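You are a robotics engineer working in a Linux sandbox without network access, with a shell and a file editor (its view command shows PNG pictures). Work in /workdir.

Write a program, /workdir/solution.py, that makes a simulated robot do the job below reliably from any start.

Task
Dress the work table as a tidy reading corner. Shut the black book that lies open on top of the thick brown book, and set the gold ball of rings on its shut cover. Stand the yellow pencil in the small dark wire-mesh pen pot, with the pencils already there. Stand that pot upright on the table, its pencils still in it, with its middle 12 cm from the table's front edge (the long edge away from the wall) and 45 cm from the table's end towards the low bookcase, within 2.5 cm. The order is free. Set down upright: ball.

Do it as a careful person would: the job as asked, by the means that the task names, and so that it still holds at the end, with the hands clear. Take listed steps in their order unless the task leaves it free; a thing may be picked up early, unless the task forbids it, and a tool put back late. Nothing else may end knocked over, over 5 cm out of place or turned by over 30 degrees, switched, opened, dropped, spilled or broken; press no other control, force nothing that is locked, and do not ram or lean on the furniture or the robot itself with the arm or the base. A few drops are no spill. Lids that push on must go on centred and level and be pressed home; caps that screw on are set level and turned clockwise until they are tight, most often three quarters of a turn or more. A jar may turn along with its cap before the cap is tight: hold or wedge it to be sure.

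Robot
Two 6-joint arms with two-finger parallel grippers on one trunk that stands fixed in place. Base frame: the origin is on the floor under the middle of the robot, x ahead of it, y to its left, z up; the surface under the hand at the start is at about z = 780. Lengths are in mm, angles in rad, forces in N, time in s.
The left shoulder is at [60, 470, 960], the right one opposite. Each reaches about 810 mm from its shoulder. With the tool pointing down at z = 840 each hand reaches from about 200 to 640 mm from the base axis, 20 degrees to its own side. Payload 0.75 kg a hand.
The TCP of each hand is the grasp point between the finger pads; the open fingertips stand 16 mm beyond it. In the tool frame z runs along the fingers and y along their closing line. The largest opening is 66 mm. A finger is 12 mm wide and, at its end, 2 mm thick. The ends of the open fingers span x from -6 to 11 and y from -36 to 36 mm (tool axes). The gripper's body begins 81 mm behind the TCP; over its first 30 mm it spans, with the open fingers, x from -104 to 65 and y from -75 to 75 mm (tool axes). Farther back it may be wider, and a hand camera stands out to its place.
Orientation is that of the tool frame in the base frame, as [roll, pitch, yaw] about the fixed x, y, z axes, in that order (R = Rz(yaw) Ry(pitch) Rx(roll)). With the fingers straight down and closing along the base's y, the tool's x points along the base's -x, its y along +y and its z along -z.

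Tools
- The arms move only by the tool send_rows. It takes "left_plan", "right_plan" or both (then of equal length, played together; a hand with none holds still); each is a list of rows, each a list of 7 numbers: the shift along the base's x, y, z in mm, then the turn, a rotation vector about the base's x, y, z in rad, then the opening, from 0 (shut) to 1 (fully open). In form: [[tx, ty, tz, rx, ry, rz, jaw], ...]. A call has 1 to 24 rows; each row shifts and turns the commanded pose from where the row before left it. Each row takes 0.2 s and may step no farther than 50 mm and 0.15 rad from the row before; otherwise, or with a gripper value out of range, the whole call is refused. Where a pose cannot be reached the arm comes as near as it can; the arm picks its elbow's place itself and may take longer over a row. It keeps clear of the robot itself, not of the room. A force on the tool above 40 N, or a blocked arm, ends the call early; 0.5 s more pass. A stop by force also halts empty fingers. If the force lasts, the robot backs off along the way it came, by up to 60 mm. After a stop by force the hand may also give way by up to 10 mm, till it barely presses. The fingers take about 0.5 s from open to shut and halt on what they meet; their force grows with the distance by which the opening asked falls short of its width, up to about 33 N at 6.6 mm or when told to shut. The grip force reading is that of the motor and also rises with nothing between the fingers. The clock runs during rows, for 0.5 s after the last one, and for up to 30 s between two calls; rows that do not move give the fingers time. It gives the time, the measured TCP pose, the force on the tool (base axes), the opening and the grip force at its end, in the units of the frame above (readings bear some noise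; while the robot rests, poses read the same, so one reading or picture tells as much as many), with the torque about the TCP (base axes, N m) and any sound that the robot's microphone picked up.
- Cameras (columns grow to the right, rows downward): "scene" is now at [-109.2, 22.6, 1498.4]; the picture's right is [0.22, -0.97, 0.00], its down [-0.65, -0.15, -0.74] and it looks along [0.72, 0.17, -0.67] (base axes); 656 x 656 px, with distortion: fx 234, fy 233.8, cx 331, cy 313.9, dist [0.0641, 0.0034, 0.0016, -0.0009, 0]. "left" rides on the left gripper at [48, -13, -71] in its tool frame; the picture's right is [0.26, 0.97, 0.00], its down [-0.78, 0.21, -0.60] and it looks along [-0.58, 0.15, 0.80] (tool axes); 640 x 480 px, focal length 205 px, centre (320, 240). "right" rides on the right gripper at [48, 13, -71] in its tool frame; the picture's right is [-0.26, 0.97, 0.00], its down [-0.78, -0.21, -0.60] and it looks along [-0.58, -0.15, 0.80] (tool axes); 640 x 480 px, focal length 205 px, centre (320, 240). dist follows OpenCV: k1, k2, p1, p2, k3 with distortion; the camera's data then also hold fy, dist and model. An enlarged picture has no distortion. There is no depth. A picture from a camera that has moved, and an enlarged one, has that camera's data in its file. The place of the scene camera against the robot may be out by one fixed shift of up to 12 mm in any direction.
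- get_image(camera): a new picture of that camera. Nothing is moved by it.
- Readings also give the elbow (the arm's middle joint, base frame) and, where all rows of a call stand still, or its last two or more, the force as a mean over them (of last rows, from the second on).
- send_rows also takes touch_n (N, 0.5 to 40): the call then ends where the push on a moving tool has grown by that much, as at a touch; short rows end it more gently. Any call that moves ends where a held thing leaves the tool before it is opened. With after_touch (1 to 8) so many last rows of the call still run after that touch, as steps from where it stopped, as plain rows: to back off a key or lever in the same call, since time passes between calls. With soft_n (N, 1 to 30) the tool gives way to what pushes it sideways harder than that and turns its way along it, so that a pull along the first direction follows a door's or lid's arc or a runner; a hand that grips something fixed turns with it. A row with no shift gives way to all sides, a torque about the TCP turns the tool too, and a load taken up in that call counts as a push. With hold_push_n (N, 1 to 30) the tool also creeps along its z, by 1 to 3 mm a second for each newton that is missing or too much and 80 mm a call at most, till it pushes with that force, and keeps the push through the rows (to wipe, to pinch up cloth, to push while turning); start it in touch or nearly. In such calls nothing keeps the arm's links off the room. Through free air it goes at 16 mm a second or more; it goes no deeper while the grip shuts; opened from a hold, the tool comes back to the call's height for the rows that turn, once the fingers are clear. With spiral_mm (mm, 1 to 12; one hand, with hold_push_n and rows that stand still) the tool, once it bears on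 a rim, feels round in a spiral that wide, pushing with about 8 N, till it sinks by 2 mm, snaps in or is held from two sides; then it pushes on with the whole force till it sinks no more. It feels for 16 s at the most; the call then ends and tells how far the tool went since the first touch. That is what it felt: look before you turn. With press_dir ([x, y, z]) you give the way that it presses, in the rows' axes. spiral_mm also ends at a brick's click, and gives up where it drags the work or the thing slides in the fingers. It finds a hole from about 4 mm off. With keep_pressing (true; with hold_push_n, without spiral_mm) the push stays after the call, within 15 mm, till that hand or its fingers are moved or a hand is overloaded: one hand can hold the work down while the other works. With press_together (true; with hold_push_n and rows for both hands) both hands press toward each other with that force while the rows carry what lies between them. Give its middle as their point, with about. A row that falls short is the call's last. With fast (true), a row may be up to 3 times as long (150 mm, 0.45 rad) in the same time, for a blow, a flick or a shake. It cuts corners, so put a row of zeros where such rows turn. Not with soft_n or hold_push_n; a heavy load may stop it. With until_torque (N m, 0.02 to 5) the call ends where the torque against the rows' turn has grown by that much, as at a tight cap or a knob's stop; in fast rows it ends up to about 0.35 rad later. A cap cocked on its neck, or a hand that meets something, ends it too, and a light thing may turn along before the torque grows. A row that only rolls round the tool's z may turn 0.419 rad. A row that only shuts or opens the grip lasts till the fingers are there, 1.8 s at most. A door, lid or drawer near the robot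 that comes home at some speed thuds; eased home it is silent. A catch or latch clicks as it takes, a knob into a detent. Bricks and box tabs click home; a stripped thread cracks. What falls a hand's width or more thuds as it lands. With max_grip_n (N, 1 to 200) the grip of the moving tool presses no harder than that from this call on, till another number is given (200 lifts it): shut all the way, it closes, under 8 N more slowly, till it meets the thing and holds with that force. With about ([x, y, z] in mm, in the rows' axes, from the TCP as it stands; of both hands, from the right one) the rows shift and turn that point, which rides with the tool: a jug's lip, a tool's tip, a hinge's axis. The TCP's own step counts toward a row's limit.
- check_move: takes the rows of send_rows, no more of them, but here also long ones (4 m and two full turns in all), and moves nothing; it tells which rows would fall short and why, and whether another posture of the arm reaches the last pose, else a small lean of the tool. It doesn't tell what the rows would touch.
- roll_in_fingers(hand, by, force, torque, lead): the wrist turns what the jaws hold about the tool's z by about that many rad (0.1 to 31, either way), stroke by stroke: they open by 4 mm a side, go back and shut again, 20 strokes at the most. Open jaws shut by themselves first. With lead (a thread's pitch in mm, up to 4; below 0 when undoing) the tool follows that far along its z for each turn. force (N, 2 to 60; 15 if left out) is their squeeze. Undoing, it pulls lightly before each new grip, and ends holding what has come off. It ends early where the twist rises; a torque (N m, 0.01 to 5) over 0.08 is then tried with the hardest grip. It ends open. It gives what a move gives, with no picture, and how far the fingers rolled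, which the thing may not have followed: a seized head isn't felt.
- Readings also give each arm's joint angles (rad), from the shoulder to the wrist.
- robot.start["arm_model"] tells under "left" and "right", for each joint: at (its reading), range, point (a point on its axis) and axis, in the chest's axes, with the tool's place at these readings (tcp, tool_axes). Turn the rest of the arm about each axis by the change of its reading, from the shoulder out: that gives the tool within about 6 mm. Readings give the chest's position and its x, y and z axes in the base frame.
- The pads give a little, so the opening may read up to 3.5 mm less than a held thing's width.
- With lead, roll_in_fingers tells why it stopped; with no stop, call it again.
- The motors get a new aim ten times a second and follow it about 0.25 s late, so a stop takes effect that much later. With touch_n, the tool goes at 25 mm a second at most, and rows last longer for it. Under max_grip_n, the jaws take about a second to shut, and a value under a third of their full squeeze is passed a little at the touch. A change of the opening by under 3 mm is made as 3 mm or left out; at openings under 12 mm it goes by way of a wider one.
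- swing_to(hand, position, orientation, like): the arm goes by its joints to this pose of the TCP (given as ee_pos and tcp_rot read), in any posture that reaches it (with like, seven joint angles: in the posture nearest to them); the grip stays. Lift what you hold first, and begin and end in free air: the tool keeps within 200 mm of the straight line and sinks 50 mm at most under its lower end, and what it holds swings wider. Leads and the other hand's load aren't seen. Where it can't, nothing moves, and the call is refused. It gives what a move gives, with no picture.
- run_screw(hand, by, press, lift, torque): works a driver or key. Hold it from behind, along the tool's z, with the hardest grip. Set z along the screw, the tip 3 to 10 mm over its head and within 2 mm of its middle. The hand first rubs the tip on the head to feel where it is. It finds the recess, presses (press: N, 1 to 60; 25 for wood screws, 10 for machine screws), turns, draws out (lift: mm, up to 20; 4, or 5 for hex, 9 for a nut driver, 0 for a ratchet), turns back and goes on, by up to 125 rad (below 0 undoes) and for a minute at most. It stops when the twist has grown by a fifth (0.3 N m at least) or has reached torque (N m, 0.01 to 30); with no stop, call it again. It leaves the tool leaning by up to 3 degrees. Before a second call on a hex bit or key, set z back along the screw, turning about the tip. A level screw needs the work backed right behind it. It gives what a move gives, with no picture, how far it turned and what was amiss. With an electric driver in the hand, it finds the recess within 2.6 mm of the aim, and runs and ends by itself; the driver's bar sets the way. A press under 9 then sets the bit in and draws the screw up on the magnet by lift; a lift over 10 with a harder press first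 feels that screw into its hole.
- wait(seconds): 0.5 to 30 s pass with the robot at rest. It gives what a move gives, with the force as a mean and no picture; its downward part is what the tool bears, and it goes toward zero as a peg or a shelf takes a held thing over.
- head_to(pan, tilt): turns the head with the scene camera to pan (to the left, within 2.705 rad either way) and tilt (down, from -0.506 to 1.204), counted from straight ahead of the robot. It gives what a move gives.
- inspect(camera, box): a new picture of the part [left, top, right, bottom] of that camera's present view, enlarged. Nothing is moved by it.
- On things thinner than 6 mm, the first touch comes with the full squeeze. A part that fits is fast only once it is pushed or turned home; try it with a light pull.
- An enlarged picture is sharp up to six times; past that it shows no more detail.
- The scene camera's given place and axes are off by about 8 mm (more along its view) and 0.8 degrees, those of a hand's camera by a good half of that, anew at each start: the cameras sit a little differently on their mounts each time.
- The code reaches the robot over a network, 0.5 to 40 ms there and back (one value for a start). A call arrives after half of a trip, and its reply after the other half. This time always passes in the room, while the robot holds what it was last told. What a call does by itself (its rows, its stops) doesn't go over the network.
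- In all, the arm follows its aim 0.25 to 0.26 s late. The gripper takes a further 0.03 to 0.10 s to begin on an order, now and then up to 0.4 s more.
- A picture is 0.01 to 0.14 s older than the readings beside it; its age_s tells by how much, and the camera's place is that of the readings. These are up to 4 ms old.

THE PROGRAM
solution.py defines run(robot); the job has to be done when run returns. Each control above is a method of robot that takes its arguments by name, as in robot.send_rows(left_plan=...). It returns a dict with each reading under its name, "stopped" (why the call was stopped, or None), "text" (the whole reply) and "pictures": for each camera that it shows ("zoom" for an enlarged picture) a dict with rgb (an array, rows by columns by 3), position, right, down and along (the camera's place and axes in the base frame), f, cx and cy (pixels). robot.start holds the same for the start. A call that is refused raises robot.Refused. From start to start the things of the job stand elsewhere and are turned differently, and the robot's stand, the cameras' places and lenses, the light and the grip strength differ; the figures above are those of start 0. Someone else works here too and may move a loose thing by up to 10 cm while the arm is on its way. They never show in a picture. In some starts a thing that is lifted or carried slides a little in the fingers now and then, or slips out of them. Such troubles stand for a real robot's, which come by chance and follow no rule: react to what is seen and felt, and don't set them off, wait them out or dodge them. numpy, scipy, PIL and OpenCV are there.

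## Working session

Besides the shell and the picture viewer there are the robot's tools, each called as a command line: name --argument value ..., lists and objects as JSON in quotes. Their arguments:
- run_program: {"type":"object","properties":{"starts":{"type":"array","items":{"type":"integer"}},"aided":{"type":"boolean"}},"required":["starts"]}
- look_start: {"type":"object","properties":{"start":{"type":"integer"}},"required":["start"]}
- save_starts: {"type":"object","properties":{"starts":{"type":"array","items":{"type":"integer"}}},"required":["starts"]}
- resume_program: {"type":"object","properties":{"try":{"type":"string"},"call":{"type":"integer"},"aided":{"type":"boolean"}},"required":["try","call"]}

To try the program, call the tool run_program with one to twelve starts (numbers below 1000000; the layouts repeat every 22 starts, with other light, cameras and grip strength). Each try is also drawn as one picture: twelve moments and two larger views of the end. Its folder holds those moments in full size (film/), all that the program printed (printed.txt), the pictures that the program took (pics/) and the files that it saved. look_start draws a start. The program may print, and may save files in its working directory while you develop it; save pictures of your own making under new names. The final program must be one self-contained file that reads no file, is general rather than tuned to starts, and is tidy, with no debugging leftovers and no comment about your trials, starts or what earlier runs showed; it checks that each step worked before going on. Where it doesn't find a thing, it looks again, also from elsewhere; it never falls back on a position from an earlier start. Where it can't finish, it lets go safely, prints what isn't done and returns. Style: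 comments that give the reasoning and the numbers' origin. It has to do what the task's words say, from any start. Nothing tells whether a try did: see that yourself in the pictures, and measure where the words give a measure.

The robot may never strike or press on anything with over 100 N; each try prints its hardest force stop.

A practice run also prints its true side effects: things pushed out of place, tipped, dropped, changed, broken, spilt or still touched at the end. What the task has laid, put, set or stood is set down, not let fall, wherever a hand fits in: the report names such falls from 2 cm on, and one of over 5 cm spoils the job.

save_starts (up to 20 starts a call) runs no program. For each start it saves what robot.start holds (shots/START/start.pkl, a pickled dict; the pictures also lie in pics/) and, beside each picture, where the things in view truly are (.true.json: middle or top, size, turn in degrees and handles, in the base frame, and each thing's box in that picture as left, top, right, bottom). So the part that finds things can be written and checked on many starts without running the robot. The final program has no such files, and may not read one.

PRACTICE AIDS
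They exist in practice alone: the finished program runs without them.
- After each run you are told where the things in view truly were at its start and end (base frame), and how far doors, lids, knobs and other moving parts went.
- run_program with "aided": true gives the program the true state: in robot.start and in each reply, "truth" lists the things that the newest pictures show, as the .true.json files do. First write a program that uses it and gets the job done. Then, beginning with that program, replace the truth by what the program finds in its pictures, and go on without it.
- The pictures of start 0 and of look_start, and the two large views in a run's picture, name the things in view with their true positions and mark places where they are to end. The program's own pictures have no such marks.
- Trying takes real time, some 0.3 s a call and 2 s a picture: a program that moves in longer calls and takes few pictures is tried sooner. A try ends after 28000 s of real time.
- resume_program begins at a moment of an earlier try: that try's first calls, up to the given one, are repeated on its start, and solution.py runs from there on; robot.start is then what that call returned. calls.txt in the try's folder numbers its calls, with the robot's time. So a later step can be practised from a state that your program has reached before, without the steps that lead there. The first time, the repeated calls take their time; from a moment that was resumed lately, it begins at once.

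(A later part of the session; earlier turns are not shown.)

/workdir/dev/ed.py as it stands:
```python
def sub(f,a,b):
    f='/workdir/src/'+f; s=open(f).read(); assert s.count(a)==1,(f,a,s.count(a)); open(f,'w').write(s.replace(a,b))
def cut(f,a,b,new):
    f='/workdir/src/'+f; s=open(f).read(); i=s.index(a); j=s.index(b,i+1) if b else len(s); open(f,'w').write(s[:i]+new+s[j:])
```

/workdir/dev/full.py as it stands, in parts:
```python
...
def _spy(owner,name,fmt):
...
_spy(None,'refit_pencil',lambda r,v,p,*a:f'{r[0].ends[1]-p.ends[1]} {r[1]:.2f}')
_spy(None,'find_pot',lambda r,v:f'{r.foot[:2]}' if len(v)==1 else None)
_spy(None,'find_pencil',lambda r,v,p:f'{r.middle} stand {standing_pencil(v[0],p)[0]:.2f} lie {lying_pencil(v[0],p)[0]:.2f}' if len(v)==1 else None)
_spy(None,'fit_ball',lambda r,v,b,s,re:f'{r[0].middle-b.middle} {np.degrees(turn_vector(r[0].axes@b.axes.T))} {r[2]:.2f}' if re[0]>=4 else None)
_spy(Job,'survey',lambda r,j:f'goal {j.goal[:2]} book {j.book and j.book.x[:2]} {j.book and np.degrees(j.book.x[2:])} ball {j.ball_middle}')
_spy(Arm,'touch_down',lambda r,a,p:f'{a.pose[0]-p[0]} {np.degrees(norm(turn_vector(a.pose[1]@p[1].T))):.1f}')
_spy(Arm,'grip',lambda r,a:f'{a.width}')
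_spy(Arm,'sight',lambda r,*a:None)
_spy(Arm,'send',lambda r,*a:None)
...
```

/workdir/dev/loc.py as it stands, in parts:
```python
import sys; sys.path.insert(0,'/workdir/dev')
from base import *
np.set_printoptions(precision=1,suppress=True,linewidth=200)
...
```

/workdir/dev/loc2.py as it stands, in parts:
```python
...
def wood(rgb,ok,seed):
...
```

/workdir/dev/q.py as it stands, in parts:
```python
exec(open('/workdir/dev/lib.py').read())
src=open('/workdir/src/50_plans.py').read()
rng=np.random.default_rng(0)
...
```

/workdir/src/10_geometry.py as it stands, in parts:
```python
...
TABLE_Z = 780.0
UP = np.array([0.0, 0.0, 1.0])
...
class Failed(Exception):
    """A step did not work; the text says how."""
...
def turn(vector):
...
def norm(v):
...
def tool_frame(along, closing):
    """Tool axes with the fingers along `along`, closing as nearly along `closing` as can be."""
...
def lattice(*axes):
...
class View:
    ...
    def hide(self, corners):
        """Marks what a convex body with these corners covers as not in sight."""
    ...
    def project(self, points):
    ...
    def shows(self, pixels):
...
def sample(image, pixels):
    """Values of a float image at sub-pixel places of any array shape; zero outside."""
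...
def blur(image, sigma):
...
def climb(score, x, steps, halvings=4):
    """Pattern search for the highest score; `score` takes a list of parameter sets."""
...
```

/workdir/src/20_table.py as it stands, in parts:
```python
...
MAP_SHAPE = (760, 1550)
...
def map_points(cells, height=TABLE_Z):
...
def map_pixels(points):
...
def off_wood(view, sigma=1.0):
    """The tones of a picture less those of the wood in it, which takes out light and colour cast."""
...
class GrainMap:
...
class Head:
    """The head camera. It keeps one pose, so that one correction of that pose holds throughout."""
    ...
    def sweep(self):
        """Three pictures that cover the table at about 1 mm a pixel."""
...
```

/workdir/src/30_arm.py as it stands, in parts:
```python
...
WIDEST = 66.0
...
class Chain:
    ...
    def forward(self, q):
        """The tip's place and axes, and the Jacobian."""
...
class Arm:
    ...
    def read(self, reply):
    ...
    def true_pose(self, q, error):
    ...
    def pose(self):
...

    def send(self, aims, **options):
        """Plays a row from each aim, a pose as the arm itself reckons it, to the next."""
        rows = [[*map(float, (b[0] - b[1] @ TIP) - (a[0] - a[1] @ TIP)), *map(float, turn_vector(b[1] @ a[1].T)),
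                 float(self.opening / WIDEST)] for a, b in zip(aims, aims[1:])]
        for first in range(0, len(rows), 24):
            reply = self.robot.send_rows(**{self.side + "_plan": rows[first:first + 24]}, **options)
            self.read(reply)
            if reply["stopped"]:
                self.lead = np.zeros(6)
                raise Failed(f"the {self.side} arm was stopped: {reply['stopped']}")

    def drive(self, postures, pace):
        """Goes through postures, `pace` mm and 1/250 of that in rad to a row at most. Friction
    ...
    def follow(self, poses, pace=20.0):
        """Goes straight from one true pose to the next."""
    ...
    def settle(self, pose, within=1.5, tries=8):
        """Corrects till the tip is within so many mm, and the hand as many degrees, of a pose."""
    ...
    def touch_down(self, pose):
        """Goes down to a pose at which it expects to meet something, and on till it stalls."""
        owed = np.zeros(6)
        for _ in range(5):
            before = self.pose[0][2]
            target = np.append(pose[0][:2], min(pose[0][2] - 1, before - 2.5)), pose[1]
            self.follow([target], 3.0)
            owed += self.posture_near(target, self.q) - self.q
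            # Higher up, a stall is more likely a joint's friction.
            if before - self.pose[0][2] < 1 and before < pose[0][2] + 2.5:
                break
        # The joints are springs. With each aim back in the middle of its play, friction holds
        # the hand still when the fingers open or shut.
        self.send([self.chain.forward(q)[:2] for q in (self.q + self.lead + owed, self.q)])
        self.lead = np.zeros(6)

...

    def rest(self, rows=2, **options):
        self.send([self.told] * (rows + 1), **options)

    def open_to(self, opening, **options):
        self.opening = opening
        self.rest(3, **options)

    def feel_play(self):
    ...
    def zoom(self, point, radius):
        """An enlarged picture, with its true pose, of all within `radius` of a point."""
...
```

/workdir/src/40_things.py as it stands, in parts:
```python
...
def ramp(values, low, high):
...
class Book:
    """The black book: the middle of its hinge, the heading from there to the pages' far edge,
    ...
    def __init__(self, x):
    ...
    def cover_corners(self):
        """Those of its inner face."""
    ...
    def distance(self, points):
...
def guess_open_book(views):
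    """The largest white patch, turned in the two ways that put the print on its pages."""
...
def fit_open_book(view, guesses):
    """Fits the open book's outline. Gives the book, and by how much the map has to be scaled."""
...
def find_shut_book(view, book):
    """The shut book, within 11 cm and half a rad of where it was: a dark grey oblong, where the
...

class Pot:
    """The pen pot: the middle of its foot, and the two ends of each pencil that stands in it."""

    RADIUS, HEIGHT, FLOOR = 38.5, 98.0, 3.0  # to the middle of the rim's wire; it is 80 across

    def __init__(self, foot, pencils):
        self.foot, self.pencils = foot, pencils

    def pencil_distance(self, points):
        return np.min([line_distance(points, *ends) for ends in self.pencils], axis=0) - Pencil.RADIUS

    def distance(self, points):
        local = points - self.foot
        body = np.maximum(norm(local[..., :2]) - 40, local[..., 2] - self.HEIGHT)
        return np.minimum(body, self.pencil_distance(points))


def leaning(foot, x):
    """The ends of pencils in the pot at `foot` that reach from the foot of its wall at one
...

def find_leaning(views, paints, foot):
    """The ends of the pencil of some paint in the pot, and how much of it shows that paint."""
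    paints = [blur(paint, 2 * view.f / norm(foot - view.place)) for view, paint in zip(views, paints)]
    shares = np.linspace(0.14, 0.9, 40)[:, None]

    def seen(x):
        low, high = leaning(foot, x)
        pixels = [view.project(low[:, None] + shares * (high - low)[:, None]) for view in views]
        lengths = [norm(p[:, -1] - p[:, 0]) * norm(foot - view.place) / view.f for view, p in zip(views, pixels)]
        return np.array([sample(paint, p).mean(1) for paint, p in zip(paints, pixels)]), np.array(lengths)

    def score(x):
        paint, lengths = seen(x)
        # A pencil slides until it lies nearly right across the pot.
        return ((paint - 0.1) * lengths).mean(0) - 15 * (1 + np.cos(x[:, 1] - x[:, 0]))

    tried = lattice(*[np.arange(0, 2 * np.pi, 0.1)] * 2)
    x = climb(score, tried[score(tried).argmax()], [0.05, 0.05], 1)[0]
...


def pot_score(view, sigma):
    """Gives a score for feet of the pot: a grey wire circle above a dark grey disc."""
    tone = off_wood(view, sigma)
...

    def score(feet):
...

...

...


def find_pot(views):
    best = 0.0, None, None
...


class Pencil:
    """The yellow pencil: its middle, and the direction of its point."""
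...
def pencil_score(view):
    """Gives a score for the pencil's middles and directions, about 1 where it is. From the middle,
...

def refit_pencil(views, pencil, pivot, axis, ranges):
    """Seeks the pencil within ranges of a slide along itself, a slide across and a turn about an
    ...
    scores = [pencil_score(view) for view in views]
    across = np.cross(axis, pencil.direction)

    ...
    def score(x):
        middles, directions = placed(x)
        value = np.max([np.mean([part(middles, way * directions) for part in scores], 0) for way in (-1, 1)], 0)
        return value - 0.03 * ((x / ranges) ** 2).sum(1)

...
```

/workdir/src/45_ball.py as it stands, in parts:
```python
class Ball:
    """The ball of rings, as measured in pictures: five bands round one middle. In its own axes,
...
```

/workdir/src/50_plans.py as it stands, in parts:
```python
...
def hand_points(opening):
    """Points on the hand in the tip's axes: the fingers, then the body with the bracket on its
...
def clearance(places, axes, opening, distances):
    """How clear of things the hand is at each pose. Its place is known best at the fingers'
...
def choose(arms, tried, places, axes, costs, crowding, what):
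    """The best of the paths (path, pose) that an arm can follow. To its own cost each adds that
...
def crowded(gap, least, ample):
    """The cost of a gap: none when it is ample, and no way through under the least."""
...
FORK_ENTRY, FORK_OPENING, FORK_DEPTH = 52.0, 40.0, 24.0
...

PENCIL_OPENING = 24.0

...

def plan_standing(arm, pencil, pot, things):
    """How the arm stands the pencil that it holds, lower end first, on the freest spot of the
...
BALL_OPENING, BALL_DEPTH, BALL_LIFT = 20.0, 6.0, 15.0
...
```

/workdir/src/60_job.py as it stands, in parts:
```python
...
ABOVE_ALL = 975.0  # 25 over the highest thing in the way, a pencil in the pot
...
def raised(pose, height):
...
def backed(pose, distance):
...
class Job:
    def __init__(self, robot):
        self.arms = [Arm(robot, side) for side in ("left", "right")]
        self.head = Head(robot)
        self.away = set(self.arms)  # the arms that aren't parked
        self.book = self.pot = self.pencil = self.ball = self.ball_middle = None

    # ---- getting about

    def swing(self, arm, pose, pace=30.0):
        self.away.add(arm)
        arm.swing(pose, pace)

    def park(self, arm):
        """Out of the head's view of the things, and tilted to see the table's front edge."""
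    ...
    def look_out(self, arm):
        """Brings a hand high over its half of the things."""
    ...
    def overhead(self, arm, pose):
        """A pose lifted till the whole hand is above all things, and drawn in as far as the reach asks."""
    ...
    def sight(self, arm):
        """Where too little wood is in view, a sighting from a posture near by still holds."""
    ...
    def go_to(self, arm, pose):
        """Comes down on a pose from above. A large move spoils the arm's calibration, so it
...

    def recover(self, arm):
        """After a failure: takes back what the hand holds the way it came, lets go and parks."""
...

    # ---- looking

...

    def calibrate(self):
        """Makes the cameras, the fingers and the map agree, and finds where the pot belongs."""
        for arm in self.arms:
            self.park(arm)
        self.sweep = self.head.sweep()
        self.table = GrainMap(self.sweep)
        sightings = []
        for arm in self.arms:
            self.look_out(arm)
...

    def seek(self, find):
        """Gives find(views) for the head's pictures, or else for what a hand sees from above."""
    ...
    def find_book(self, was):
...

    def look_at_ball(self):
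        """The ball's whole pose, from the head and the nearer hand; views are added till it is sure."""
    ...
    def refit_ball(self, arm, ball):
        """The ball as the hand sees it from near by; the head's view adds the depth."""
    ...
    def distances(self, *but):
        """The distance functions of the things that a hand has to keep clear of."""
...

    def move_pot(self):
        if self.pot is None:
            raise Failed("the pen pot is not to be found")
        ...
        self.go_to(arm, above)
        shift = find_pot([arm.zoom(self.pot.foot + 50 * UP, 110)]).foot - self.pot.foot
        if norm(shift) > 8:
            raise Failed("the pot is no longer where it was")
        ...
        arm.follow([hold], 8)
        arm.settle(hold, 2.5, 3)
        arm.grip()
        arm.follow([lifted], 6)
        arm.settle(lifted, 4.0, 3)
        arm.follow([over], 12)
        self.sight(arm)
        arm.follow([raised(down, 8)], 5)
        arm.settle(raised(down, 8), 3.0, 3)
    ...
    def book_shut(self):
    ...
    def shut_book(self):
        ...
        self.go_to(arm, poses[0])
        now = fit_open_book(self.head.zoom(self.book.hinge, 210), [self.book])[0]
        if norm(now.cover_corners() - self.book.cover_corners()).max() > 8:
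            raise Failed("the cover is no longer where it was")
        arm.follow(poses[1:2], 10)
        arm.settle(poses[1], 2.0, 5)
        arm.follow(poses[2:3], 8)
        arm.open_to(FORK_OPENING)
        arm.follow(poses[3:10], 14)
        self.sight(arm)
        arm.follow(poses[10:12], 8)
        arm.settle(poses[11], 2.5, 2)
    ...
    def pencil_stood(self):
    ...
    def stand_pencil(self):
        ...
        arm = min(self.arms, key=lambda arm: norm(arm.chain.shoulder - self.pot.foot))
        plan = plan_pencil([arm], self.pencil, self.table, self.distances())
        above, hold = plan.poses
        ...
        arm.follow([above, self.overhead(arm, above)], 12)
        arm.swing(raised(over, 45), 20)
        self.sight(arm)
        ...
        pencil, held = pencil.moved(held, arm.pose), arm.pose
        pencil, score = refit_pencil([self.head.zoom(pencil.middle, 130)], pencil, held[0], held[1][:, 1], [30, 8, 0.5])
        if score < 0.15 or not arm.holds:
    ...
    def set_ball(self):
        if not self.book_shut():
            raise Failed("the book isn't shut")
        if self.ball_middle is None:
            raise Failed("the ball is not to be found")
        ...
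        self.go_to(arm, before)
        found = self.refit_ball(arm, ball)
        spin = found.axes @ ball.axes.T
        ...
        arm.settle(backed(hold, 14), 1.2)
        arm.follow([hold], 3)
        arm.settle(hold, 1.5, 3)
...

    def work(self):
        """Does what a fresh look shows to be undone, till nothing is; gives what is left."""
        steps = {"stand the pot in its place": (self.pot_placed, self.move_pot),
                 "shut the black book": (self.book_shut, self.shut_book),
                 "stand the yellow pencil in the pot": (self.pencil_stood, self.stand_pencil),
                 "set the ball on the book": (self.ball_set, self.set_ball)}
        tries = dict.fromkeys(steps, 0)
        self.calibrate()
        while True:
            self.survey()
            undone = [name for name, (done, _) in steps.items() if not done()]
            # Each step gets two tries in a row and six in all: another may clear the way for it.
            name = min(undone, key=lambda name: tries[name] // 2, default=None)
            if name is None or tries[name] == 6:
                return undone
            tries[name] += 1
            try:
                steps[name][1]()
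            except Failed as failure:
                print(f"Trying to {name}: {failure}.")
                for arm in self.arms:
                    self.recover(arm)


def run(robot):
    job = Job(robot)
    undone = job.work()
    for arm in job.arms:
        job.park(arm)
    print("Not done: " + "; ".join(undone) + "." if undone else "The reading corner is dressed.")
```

```bash
cd /workdir && python - <<'E'
exec(open('/workdir/dev/ed.py').read())
f='30_arm.py'
sub(f,'''            if before - self.pose[0][2] < 1 and before < pose[0][2] + 2.5:
                break
''','''            stalled = before - self.pose[0][2] < 1 and before < pose[0][2] + 2.5
            # The arm gives 0.8 N a millimetre, so an aim 22 beyond it is well past any friction.
            if stalled or norm(self.chain.forward(self.q + owed)[0] - self.told[0]) > 22:
                break
''')
sub(f,'''    def rest(self, rows=2, **options):
        self.send([self.told] * (rows + 1), **options)

    def open_to(self, opening, **options):
        self.opening = opening
        self.rest(3, **options)
''','''    def take_back(self):
        """Carries what it holds back the way it came, and sets it down where it took it."""
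        start = self.true_pose(self.trail[0], self.error)
        aloft = [q for q in self.trail[::-1] if self.true_pose(q, self.error)[0][2] > start[0][2] + 6]
        self.drive(aloft or [self.q], 12.0)
        self.touch_down(start)

    def rest(self, rows=2):
        self.send([self.told] * (rows + 1))

    def open_to(self, opening):
        self.opening = opening
        self.rest(3)
''')
sub(f,'def send(self, aims, **options):','def send(self, aims):')
sub(f,'''rows[first:first + 24]}, **options)''','''rows[first:first + 24]})''')

f='40_things.py'
cut(f,'def find_pot(views):','class Pencil','''def pot_near(view, foot):
    """The score of the best foot for the pot near a given one, at the same height, and that foot."""
    foot, value = climb(pot_score(view, 0.7), foot, [3, 3, 0])
    return value, foot


def spot_pot(views):
    """Where the pot's foot is on the table."""
    found = [(0.0, None)]
    for view in views:
        feet = map_points(lattice(np.arange(0, MAP_SHAPE[0], 5), np.arange(0, MAP_SHAPE[1], 5)))
        feet = feet[view.shows(view.project(feet)) & view.shows(view.project(feet + Pot.HEIGHT * UP))]
        if len(feet):
            found.append(pot_near(view, feet[pot_score(view, 1.5)(feet).argmax()]))
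    value, foot = max(found, key=lambda one: one[0])
    if value < 0.25:
        raise Failed("the pen pot is not in view")
    return foot


def find_pot(views, zoom):
    view = zoom(spot_pot(views) + 70 * UP, 120)
    foot, tone = spot_pot([view]), off_wood(view)
    paints = ramp(tone[..., 0], 0.3, 0.7), ramp(-tone[..., 1], 0.45, 0.7)  # red and blue
    return Pot(foot, np.array([find_leaning(view, paint, foot) for paint in paints]))


''')
cut(f,'def find_leaning(','def pot_score','''def find_leaning(view, paint, foot):
    """The ends of the pencil of some paint in the pot."""
    scale = view.f / norm(foot - view.place)
    paint, shares = blur(paint, 2 * scale), np.linspace(0.14, 0.9, 40)[:, None]

    def score(x):
        low, high = leaning(foot, x)
        pixels = view.project(low[:, None] + shares * (high - low)[:, None])
        painted = (sample(paint, pixels).mean(1) - 0.1) * norm(pixels[:, -1] - pixels[:, 0]) / scale
        # A pencil slides until it lies nearly right across the pot.
        return painted - 15 * (1 + np.cos(x[:, 1] - x[:, 0]))

    tried = lattice(*[np.arange(0, 2 * np.pi, 0.1)] * 2)
    return leaning(foot, climb(score, tried[score(tried).argmax()], [0.05, 0.05], 1)[0])


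''')
sub(f,'''class Pot:
''','''def find_book(views, zoom, last):
    """The book, open or shut. Shut, it is like others, and is known by where it was last seen."""
    try:
        guesses = guess_open_book(views)
    except Failed:
        if last is None:
            raise
        return find_shut_book(zoom(last.middle, 250), last)
    return fit_open_book(zoom(guesses[0].hinge, 210), guesses)[0]


class Pot:
''')
cut(f,'def refit_pencil','    across = np.cross(axis','''def refit_pencil(view, pencil, pivot, axis, ranges):
    """Seeks the pencil within ranges of a slide along itself, a slide across and a turn about an
    axis through a pivot, whichever way it points. Gives it and its score."""
    likeness = pencil_score(view)
''')
sub(f,'''        value = np.max([np.mean([part(middles, way * directions) for part in scores], 0) for way in (-1, 1)], 0)
''','''        value = np.maximum(likeness(middles, directions), likeness(middles, -directions))
''')

f='50_plans.py'
cut(f,'PENCIL_OPENING = 24.0','def plan_standing','''PENCIL_OPENING, PENCIL_NARROW = 24.0, 13.0


def plan_pencil(arm, pencil, table, things):
    """The pencil is taken near the end that is to be its top, by a hand that leans towards that
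    end: standing it up then leaves the hand sloping down, with its camera on top. The poses: above
    the hold, on the table with the fingers wide and narrow, and drawn clear of the cloth. x begins
    with the way (-1 or 1) of the end that is to go down."""
    tried = lattice([-1, 1], [108, 118, 128, 138], np.arange(0.15, 0.86, 0.1), np.linspace(-0.45, 0.45, 7))
    way, length, lean, roll = tried.T[:, :, None]
    down = way * pencil.direction
    aside = np.cross(UP, down)
    axes = turn(roll * down) @ tool_frame(down * np.sin(lean) - UP * np.cos(lean), aside)
    grip = pencil.middle - down * (length - Pencil.HALF)

    def covered(middles):
        """How much of the table round these points of the pencil is not bare wood."""
        along, across = lattice([-10, 0, 10], [-17, -12, 12, 17]).T[:, :, None]
        points = middles[:, None] + along * down[:, None] + across * aside[:, None]
        return 1 - sample(table.wood, map_pixels(points)).mean(1, keepdims=True)

    # The fingers' lower corners rest on the table, so that the pads reach under the pencil's middle.
    wide, narrow = [grip * [1, 1, 0] + 2 * down + UP * (TABLE_Z + 5 * np.sin(lean) + (opening / 2 + 1.4) * abs(np.sin(roll)))
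                    for opening in (PENCIL_OPENING, PENCIL_NARROW)]
    # An end that lies on the cloth may catch in it, so it is drawn out lengthwise before the lift.
    draw = 50 * (covered(pencil.middle - 75 * down) - covered(pencil.middle + 75 * down))
    places, axes = np.stack([wide + 60 * UP, wide, narrow, narrow + 4 * UP + draw * down], 1), np.stack([axes] * 4, 1)
    # Only bare wood should be under the fingers, or they would take the cloth along.
    costs = 6 * covered(grip) + 0.5 * (way > 0) + abs(length - 128) / 20 + 3 * abs(lean - 0.55) + 3 * abs(roll) + 20 * roll ** 2

    def crowding(k):
        return crowded(clearance(places[k], axes[k], PENCIL_OPENING, things).min(1), 0, 20)

    return choose([arm], tried, places, axes, costs[:, 0], crowding, "the pencil")


''')

f='60_job.py'
sub(f,'''        self.head = Head(robot)
        self.away = set(self.arms)  # the arms that aren't parked
        self.book = self.pot = self.pencil = self.ball = self.ball_middle = None
''','''        self.away = set(self.arms)  # the arms that aren't parked
        self.head = self.sweep = self.table = self.goal = None
        self.book = self.last_book = self.pot = self.pencil = self.ball = self.ball_middle = None
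        self.steps = {"stand the pot in its place": (self.pot_placed, self.move_pot),
                      "shut the black book": (self.book_shut, self.shut_book),
                      "stand the yellow pencil in the pot": (self.pencil_stood, self.stand_pencil),
                      "set the ball on the book": (self.ball_set, self.set_ball)}
        self.undone = list(self.steps)
''')
sub(f,'''    def __init__(self, robot):
''','''    def __init__(self, robot):
        self.robot = robot
''')
cut(f,'    def recover(self, arm):','    # ---- looking','''    def recover(self):
        """After a failure: each hand takes back what it holds, lets go, draws back and parks."""
        for arm in [arm for arm in self.arms if arm in self.away]:
            if arm.holds:
                with suppress(Failed):
                    arm.take_back()
            with suppress(Failed):
                arm.open_to(max(arm.opening, BALL_OPENING))
                if arm.pose[0][2] < ABOVE_ALL:
                    arm.follow([backed(arm.pose, 40)], 8)
            with suppress(Failed):
                self.park(arm)

''')
sub(f,'''        for arm in self.arms:
            self.park(arm)
        self.sweep = self.head.sweep()
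        self.table = GrainMap(self.sweep)
        sightings = []
''','''        self.head = Head(self.robot)
        self.draw_map()
        sightings = []
''')
sub(f,'''    def calibrate(self):
''','''    def draw_map(self):
        for arm in self.arms:
            self.park(arm)
        self.sweep = self.head.sweep()
        self.table = GrainMap(self.sweep)

    def calibrate(self):
''')
cut(f,'    def seek(self, find):','    def look_at_ball','''    def seek(self, find, *known):
        """Gives find(views, zoom, *known) for the head, or else for a hand that looks down from
        high up; None if the thing is not to be seen."""
        with suppress(Failed):
            return find(self.sweep, self.head.zoom, *known)
        for arm in self.arms:
            self.look_out(arm)
            arm.open_to(WIDEST)
            try:
                return find([arm.sight(self.table)[0]], arm.zoom, *known)
            except Failed:
                continue
            finally:
                self.park(arm)
        return None

    def survey(self):
        """Finds all things afresh, and what is still to do."""
        self.draw_map()
        self.book = self.seek(find_book, self.last_book)
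        self.last_book = self.book or self.last_book
        self.ball, self.ball_middle = None, self.seek(self.spot_ball)
        self.pot = self.seek(find_pot)
        self.pencil = self.pot and self.seek(find_pencil, self.pot)
        if self.pencil_stood():
            self.pot.pencils = np.concatenate([self.pot.pencils, [self.pencil.ends]])
        self.undone = [name for name, (done, _) in self.steps.items() if not done()]

    def spot_ball(self, views, _):
        """Roughly where the ball is, on the shut book or else on the table."""
        if self.book_shut():
            with suppress(Failed):
                middle = spot_ball(views, Book.TOP + Ball.STANDS)
                if self.book.distance(middle - (Ball.STANDS + 1) * UP) < 2:
                    return middle
        return spot_ball(views, TABLE_Z + Ball.STANDS)

''')
sub(f,'''        shift = find_pot([arm.zoom(self.pot.foot + 50 * UP, 110)]).foot - self.pot.foot
''','''        shift = spot_pot([arm.zoom(self.pot.foot + 50 * UP, 110)]) - self.pot.foot
''')
sub(f,'''        arm.settle(hold, 2.5, 3)
        arm.grip()
        arm.follow([lifted], 6)
        arm.settle(lifted, 4.0, 3)
        arm.follow([over], 12)
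''','''        arm.settle(hold, 2.5, 3)
        self.expect_pot(self.pot.foot, 8, "the pot is no longer where it was")
        arm.grip()
        arm.follow([lifted], 6)
        arm.settle(lifted, 4.0, 3)
        arm.follow([over], 12)
''')
sub(f,'''    def move_pot(self):
''','''    def expect_pot(self, foot, within, otherwise):
        value, found = pot_near(self.head.zoom(foot + 70 * UP, 120), foot)
        if value < 0.15 or norm(found - foot) > within:
            raise Failed(otherwise)

    def move_pot(self):
''')
cut(f,'        now = fit_open_book(self.head','        arm.follow(poses[2:3], 8)','''        arm.follow(poses[1:2], 10)
        arm.settle(poses[1], 2.0, 5)
        view, (place, axes) = self.head.zoom(self.book.hinge, 210), arm.pose
        view.hide(place + hand_points(FORK_ENTRY) @ axes.T)
        if norm(fit_open_book(view, [self.book])[0].cover_corners() - self.book.cover_corners()).max() > 8:
            raise Failed("the cover is no longer where it was")
''')
cut(f,'        plan = plan_pencil([arm]','        arm.swing(raised(over, 45), 20)','''        plan = plan_pencil(arm, self.pencil, self.table, self.distances())
        arm.open_to(PENCIL_OPENING)
        self.go_to(arm, plan.poses[0])
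        view = arm.zoom(self.pencil.middle, 110)
        pencil, score = refit_pencil(view, self.pencil, plan.poses[1][0], UP, [4, 10, 0.1])
        if score < 0.2:
            raise Failed("the pencil is no longer where it was")
        across = np.cross(UP, pencil.direction)
        shift = across * ((pencil.middle - plan.poses[1][0]) @ across)
        wide, narrow, drawn = [(place + shift, axes) for place, axes in plan.poses[1:]]
        arm.follow([raised(wide, 12)], 10)
        arm.settle(raised(wide, 12), 2.0, 5)
        arm.touch_down(wide)
        # A hand that is rolled stands on one finger, and gets lower as that one is drawn in.
        arm.open_to(PENCIL_NARROW)
        arm.touch_down(narrow)
        arm.grip()
        pencil, held = Pencil(pencil.middle, plan.x[0] * pencil.direction), arm.pose
        over = plan_standing(arm, pencil, self.pot, self.distances(self.pot)).poses[0]
        arm.follow([drawn], 5)
        arm.follow([raised(drawn, 50), self.overhead(arm, drawn)], 12)
''')
sub(f,'refit_pencil([self.head.zoom(pencil.middle, 130)], pencil, held[0], held[1][:, 1], [30, 8, 0.5])','refit_pencil(self.head.zoom(pencil.middle, 130), pencil, held[0], held[1][:, 1], [30, 8, 0.5])')
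sub(f,'''        if not self.book_shut():
            raise Failed("the book isn't shut")
''','')
cut(f,'        found = self.refit_ball(arm, ball)','        arm.follow([hold], 3)','''        # The fingers clear the band by only 5 a side; the second look is from just short of it.
        for pace in (8, 3):
            found = self.refit_ball(arm, ball)
            spin = found.axes @ ball.axes.T
            hold, ball = (found.middle + spin @ (hold[0] - ball.middle), spin @ hold[1]), found
            if norm(backed(hold, 14)[0] - arm.pose[0]) > 3:
                arm.follow([backed(hold, 14)], pace)
            arm.settle(backed(hold, 14), 1.2)
''')
cut(f,'    def work(self):',None,'''    def work(self):
        """Does what a fresh look shows to be undone, till nothing is or the tries are used up."""
        tries = dict.fromkeys(self.steps, 0)
        self.calibrate()
        while True:
            self.survey()
            # Each step gets two tries in a row and six in all: another may clear the way for it.
            ready = [name for name in self.undone
                     if tries[name] < 6 and (self.steps[name][1] != self.set_ball or self.book_shut())]
            if not ready:
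                return
            name = min(ready, key=lambda name: tries[name] // 2)
            tries[name] += 1
            try:
                self.steps[name][1]()
            except (Failed, self.robot.Refused) as failure:
                print(f"Trying to {name}: {failure}.")
                self.recover()


def run(robot):
    job = Job(robot)
    try:
        job.work()
    except (Failed, robot.Refused) as failure:
        print(f"Giving up: {failure}.")
    finally:
        job.recover()
    print("Not done: " + "; ".join(job.undone) + "." if job.undone else "The reading corner is dressed.")
''')
E
python - <<'E'
s=open('/workdir/dev/full.py').read()
a=s.index("_spy(None,'find_pot'"); b=s.index("_spy(None,'fit_ball'")
s=s[:a]+'''_spy(None,'find_pot',lambda r,*a:None)
_spy(None,'find_book',lambda r,*a:None)
_spy(None,'find_pencil',lambda r,*a:None)
_spy(None,'standing_pencil',lambda r,v,p:f'{r[0]:.2f}' if r[0]>0.2 else None)
_spy(None,'pot_near',lambda r,v,f:f'{r[1]-f} {r[0]:.2f}' if sys._getframe(2).f_code.co_name=='expect_pot' else None)
'''+s[b:]
s=s.replace("f'goal {j.goal[:2]} book","f'pot {j.pot and j.pot.foot[:2]-j.goal[:2]} pencil {j.pencil and j.pencil.middle} book")
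s=s.replace("_spy(Arm,'sight',lambda r,*a:None)","_spy(Arm,'sight',lambda r,*a:None if len(r[1])>100 else f'only {len(r[1])}')")
open('/workdir/dev/full.py','w').write('import sys\n'+s)
E
./mk full
```

```text
ok 2033 lines
```

run_program --starts '[27,38,31,30]'

```text
start 27: the program ran to its end; ended at 791 s after 486 calls; force stops 0; side effects: cloth was pushed out of place; picture: runs/015_start27/film.png
truly, at the start (base frame, mm): pencil middle [537.0, 259.0, 786.0], turned 55.0 degrees; pen pot middle [530.0, 100.0, 829.0], turned -90.0 degrees; cover of marsh and meadowsweet middle [348.0, -101.0, 852.0], turned to 169.5 degrees (shut 0.0, open 185.0); ring ball ornament middle [277.0, -237.0, 829.0], turned 129.0 degrees; book middle [479.0, -101.0, 825.0], turned -90.0 degrees; work table top top [616.0, -50.0, 780.0], turned -90.0 degrees; inner swivel ring middle [277.0, -237.0, 829.0], turned to 0.4 degrees (shut 0.0, open 360.0); middle swivel ring middle [277.0, -237.0, 829.0], turned to 0.0 degrees (shut 0.0, open 360.0); outer swivel ring middle [277.0, -237.0, 829.0], turned to 0.4 degrees (shut 0.0, open 360.0); pages of marsh and meadowsweet middle [477.0, -101.0, 833.0], turned to -0.0 degrees (shut 0.0, open 180.0); cover of the far side of the moor middle [474.0, -100.0, 819.0], turned to -0.0 degrees (shut 0.0, open 185.0); pages of the far side of the moor middle [468.0, -100.0, 809.0], turned to -0.0 degrees (shut 0.0, open 180.0); pencil middle [520.0, 84.0, 857.0], turned -91.0 degrees; pencil middle [533.0, 83.0, 856.0], turned -99.0 degrees; loan card middle [530.0, -310.0, 781.0], turned -96.0 degrees
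truly, at the end (base frame, mm): pencil middle [308.0, 222.0, 864.0], turned 87.0 degrees; pen pot middle [320.0, 196.0, 829.0], turned -94.0 degrees; cover of marsh and meadowsweet middle [486.0, -92.0, 837.0], turned to -0.0 degrees (shut 0.0, open 185.0); ring ball ornament middle [482.0, -92.0, 887.0], turned 127.0 degrees; book middle [482.0, -92.0, 825.0], turned -90.0 degrees; work table top top [616.0, -50.0, 780.0], turned -90.0 degrees; spray bottle trigger middle [542.0, -710.0, 1005.0], turned to -0.0 degrees (shut 0.0, open 20.0); spray bottle middle [530.0, -675.0, 915.0], turned 110.0 degrees; sponge middle [520.0, -525.0, 796.0]; pencil middle [314.0, 181.0, 856.0], turned -101.0 degrees; pencil middle [323.0, 179.0, 856.0], turned -104.0 degrees; microfibre cloth middle [577.0, 369.0, 788.0], its own corners [[424.0, 512.0, 783.0], [505.0, 211.0, 786.0], [645.0, 187.0, 783.0], [743.0, 495.0, 789.0]], 73% lying open
truly, parts that move: cover of marsh and meadowsweet turns from 0 (shut) to 185 (open) degrees: 169.5 at the start, -0 to 169.5 on the way, -0 at the end; inner swivel ring turns from 0 (shut) to 360 (open) degrees: 0.4 at the start, 0.4 to 0.4 on the way, 0.4 at the end; middle swivel ring turns from 0 (shut) to 360 (open) degrees: 0 at the start, 0 to 0 on the way, 0 at the end; outer swivel ring turns from 0 (shut) to 360 (open) degrees: 0.4 at the start, 0.4 to 0.4 on the way, 0.4 at the end; pages of marsh and meadowsweet turns from 0 (shut) to 180 (open) degrees: -0 at the start, -0 to -0 on the way, -0 at the end; cover of the far side of the moor turns from 0 (shut) to 185 (open) degrees: -0 at the start, -0 to -0 on the way, -0 at the end; pages of the far side of the moor turns from 0 (shut) to 180 (open) degrees: -0 at the start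, -0 to -0 on the way, -0 at the end; spray bottle trigger turns from 0 (shut) to 20 (open) degrees: -0 at the start, -0 to -0 on the way, -0 at the end
Trying to set the ball on the book: the ball is not where it should be.
Trying to set the ball on the book: the ball is not where it should be.
Trying to set the ball on the book: the ball is not where it should be.
Trying to set the ball on the book: the ball is not where it should be.
Trying to set the ball on the book: the ball is not where it should be.
The reading corner is dressed.

start 38: the program ran to its end; ended at 415 s after 270 calls; force stops 0; side effects: none; picture: runs/015_start38/film.png
truly, at the start (base frame, mm): pencil middle [597.0, 190.0, 785.0], turned 71.0 degrees; pen pot middle [580.0, 50.0, 829.0], turned -90.0 degrees; cover of marsh and meadowsweet middle [400.0, -152.0, 859.0], turned to 163.3 degrees (shut 0.0, open 185.0); ring ball ornament middle [332.0, -92.0, 828.0], turned -65.0 degrees; book middle [529.0, -151.0, 825.0], turned -90.0 degrees; work table top top [666.0, -100.0, 780.0], turned -90.0 degrees; inner swivel ring middle [332.0, -92.0, 828.0], turned to -0.0 degrees (shut 0.0, open 360.0); outer swivel ring middle [332.0, -92.0, 828.0], turned to -0.0 degrees (shut 0.0, open 360.0); middle swivel ring middle [332.0, -92.0, 828.0], turned to -0.0 degrees (shut 0.0, open 360.0); pages of marsh and meadowsweet middle [527.0, -151.0, 833.0], turned to -0.0 degrees (shut 0.0, open 180.0); cover of the far side of the moor middle [524.0, -150.0, 819.0], turned to -0.0 degrees (shut 0.0, open 185.0); pages of the far side of the moor middle [518.0, -150.0, 809.0], turned to -0.0 degrees (shut 0.0, open 180.0); book middle [520.0, -150.0, 790.0], turned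 -90.0 degrees; pencil middle [570.0, 34.0, 857.0], turned -91.0 degrees; pencil middle [583.0, 33.0, 856.0], turned -99.0 degrees; loan card middle [580.0, -360.0, 781.0], turned -96.0 degrees
truly, at the end (base frame, mm): pencil middle [370.0, 167.0, 856.0], turned 115.0 degrees; pen pot middle [369.0, 148.0, 829.0], turned -106.0 degrees; cover of marsh and meadowsweet middle [533.0, -151.0, 837.0], turned to -0.0 degrees (shut 0.0, open 185.0); ring ball ornament middle [528.0, -149.0, 887.0], turned -133.0 degrees; book middle [529.0, -151.0, 825.0], turned -90.0 degrees; work table top top [666.0, -100.0, 780.0], turned -90.0 degrees; spray bottle trigger middle [592.0, -760.0, 1005.0], turned to -0.0 degrees (shut 0.0, open 20.0); spray bottle middle [580.0, -725.0, 915.0], turned 110.0 degrees; sponge middle [570.0, -575.0, 796.0]; pencil middle [354.0, 138.0, 856.0], turned -117.0 degrees; pencil middle [360.0, 134.0, 856.0], turned -117.0 degrees
truly, parts that move: cover of marsh and meadowsweet turns from 0 (shut) to 185 (open) degrees: 163.3 at the start, -0 to 163.3 on the way, -0 at the end; inner swivel ring turns from 0 (shut) to 360 (open) degrees: -0 at the start, -0 to -0 on the way, 0 at the end; outer swivel ring turns from 0 (shut) to 360 (open) degrees: -0 at the start, -0 to -0 on the way, 0 at the end; middle swivel ring turns from 0 (shut) to 360 (open) degrees: -0 at the start, -0 to -0 on the way, 0 at the end; pages of marsh and meadowsweet turns from 0 (shut) to 180 (open) degrees: -0 at the start, -0 to -0 on the way, -0 at the end; cover of the far side of the moor turns from 0 (shut) to 185 (open) degrees: -0 at the start, -0 to -0 on the way, -0 at the end; pages of the far side of the moor turns from 0 (shut) to 180 (open) degrees: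 -0 at the start, -0 to -0 on the way, -0 at the end; spray bottle trigger turns from 0 (shut) to 20 (open) degrees: -0 at the start, -0 to -0 on the way, -0 at the end
Trying to stand the yellow pencil in the pot: the pencil is no longer where it was.
The reading corner is dressed.

start 31: the program ran to its end; ended at 489 s after 307 calls; force stops 0; side effects: none; picture: runs/015_start31/film.png
truly, at the start (base frame, mm): pencil middle [587.0, 212.0, 784.0], turned -36.0 degrees; pen pot middle [580.0, 100.0, 829.0], turned -90.0 degrees; cover of marsh and meadowsweet middle [398.0, -101.0, 855.0], turned to 166.8 degrees (shut 0.0, open 185.0); ring ball ornament middle [341.0, -237.0, 829.0], turned 73.0 degrees; book middle [529.0, -101.0, 825.0], turned -90.0 degrees; work table top top [666.0, -50.0, 780.0], turned -90.0 degrees; outer swivel ring middle [341.0, -237.0, 829.0], turned to -0.0 degrees (shut 0.0, open 360.0); inner swivel ring middle [341.0, -237.0, 829.0], turned to -0.0 degrees (shut 0.0, open 360.0); middle swivel ring middle [341.0, -237.0, 829.0], turned to -0.0 degrees (shut 0.0, open 360.0); pencil middle [570.0, 84.0, 857.0], turned -91.0 degrees; pages of marsh and meadowsweet middle [527.0, -101.0, 833.0], turned to -0.0 degrees (shut 0.0, open 180.0); cover of the far side of the moor middle [524.0, -100.0, 819.0], turned to -0.0 degrees (shut 0.0, open 185.0); pencil middle [583.0, 83.0, 856.0], turned -99.0 degrees; pages of the far side of the moor middle [518.0, -100.0, 809.0], turned to -0.0 degrees (shut 0.0, open 180.0); book middle [520.0, -100.0, 790.0], turned -90.0 degrees
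truly, at the end (base frame, mm): pencil middle [355.0, 179.0, 858.0], turned 99.0 degrees; pen pot middle [370.0, 197.0, 829.0], turned -93.0 degrees; cover of marsh and meadowsweet middle [533.0, -94.0, 837.0], turned to -0.0 degrees (shut 0.0, open 185.0); ring ball ornament middle [337.0, -238.0, 829.0], turned 74.0 degrees; book middle [530.0, -94.0, 825.0], turned -92.0 degrees; work table top top [666.0, -50.0, 780.0], turned -90.0 degrees; outer swivel ring middle [337.0, -238.0, 829.0], turned to -0.0 degrees (shut 0.0, open 360.0); inner swivel ring middle [337.0, -238.0, 829.0], turned to -0.0 degrees (shut 0.0, open 360.0); middle swivel ring middle [337.0, -238.0, 829.0], turned to -0.0 degrees (shut 0.0, open 360.0); spray bottle middle [580.0, -675.0, 915.0], turned 110.0 degrees; sponge middle [570.0, -525.0, 796.0]; pencil middle [366.0, 181.0, 856.0], turned -90.0 degrees; pencil middle [378.0, 180.0, 857.0], turned -96.0 degrees
truly, parts that move: cover of marsh and meadowsweet turns from 0 (shut) to 185 (open) degrees: 166.8 at the start, -0 to 166.8 on the way, -0 at the end; outer swivel ring turns from 0 (shut) to 360 (open) degrees: -0 at the start, -0 to -0 on the way, -0 at the end; inner swivel ring turns from 0 (shut) to 360 (open) degrees: -0 at the start, -0 to -0 on the way, -0 at the end; middle swivel ring turns from 0 (shut) to 360 (open) degrees: -0 at the start, -0 to -0 on the way, -0 at the end; pages of marsh and meadowsweet turns from 0 (shut) to 180 (open) degrees: -0 at the start, -0 to -0 on the way, -0 at the end; cover of the far side of the moor turns from 0 (shut) to 185 (open) degrees: -0 at the start, -0 to -0 on the way, -0 at the end; pages of the far side of the moor turns from 0 (shut) to 180 (open) degrees: -0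 at the start, -0 to -0 on the way, -0 at the end; spray bottle trigger turns from 0 (shut) to 20 (open) degrees: -0 at the start, -0 to -0 on the way, -0 at the end
Trying to set the ball on the book: the ball is not where it should be.
Trying to set the ball on the book: the ball is not where it should be.
Trying to set the ball on the book: the ball is not where it should be.
Trying to set the ball on the book: the ball is not where it should be.
Trying to set the ball on the book: the ball is not where it should be.
Trying to set the ball on the book: the ball is not where it should be.
Not done: set the ball on the book.

start 30: the program ran to its end; ended at 356 s after 230 calls; force stops 0; side effects: none; picture: runs/015_start30/film.png
truly, at the start (base frame, mm): pencil middle [604.0, 176.0, 784.0], turned -3.0 degrees; pen pot middle [580.0, 50.0, 829.0], turned -90.0 degrees; cover of marsh and meadowsweet middle [397.0, -151.0, 834.0], turned to 185.0 degrees (shut 0.0, open 185.0); ring ball ornament middle [355.0, -308.0, 828.0], turned -157.0 degrees; book middle [529.0, -151.0, 825.0], turned -90.0 degrees; work table top top [666.0, -100.0, 780.0], turned -90.0 degrees; inner swivel ring middle [355.0, -308.0, 828.0], turned to 0.0 degrees (shut 0.0, open 360.0); middle swivel ring middle [355.0, -308.0, 828.0], turned to 0.0 degrees (shut 0.0, open 360.0); outer swivel ring middle [355.0, -308.0, 828.0], turned to 4.4 degrees (shut 0.0, open 360.0); pages of marsh and meadowsweet middle [527.0, -151.0, 833.0], turned to -0.0 degrees (shut 0.0, open 180.0); cover of the far side of the moor middle [524.0, -150.0, 819.0], turned to -0.0 degrees (shut 0.0, open 185.0); pages of the far side of the moor middle [518.0, -150.0, 809.0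], turned to -0.0 degrees (shut 0.0, open 180.0); book middle [520.0, -150.0, 790.0], turned -90.0 degrees; loan card middle [580.0, -360.0, 781.0], turned -96.0 degrees; pencil middle [570.0, 34.0, 857.0], turned -91.0 degrees; pencil middle [583.0, 33.0, 856.0], turned -99.0 degrees
truly, at the end (base frame, mm): pencil middle [345.0, 136.0, 862.0], turned 40.0 degrees; pen pot middle [368.0, 144.0, 829.0], turned -91.0 degrees; cover of marsh and meadowsweet middle [540.0, -164.0, 837.0], turned to -0.0 degrees (shut 0.0, open 185.0); ring ball ornament middle [536.0, -162.0, 887.0], turned -157.0 degrees; book middle [537.0, -164.0, 825.0], turned -88.0 degrees; work table top top [666.0, -100.0, 780.0], turned -90.0 degrees; sponge middle [570.0, -575.0, 796.0]; spray bottle middle [580.0, -725.0, 915.0], turned 110.0 degrees
truly, parts that move: cover of marsh and meadowsweet turns from 0 (shut) to 185 (open) degrees: 185 at the start, -0 to 185 on the way, -0 at the end; inner swivel ring turns from 0 (shut) to 360 (open) degrees: 0 at the start, 0 to 0 on the way, 0 at the end; middle swivel ring turns from 0 (shut) to 360 (open) degrees: 0 at the start, 0 to 0 on the way, 0 at the end; outer swivel ring turns from 0 (shut) to 360 (open) degrees: 4.4 at the start, 4.4 to 4.4 on the way, 4.4 at the end; pages of marsh and meadowsweet turns from 0 (shut) to 180 (open) degrees: -0 at the start, -0 to -0 on the way, -0 at the end; cover of the far side of the moor turns from 0 (shut) to 185 (open) degrees: -0 at the start, -0 to -0 on the way, -0 at the end; pages of the far side of the moor turns from 0 (shut) to 180 (open) degrees: -0 at the start, -0 to -0 on the way, -0 at the end; spray bottle trigger turns from 0 (shut) to 20 (open) degrees: -0 at the start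, -0 to -0 on the way, -0 at the end
The reading corner is dressed.
```

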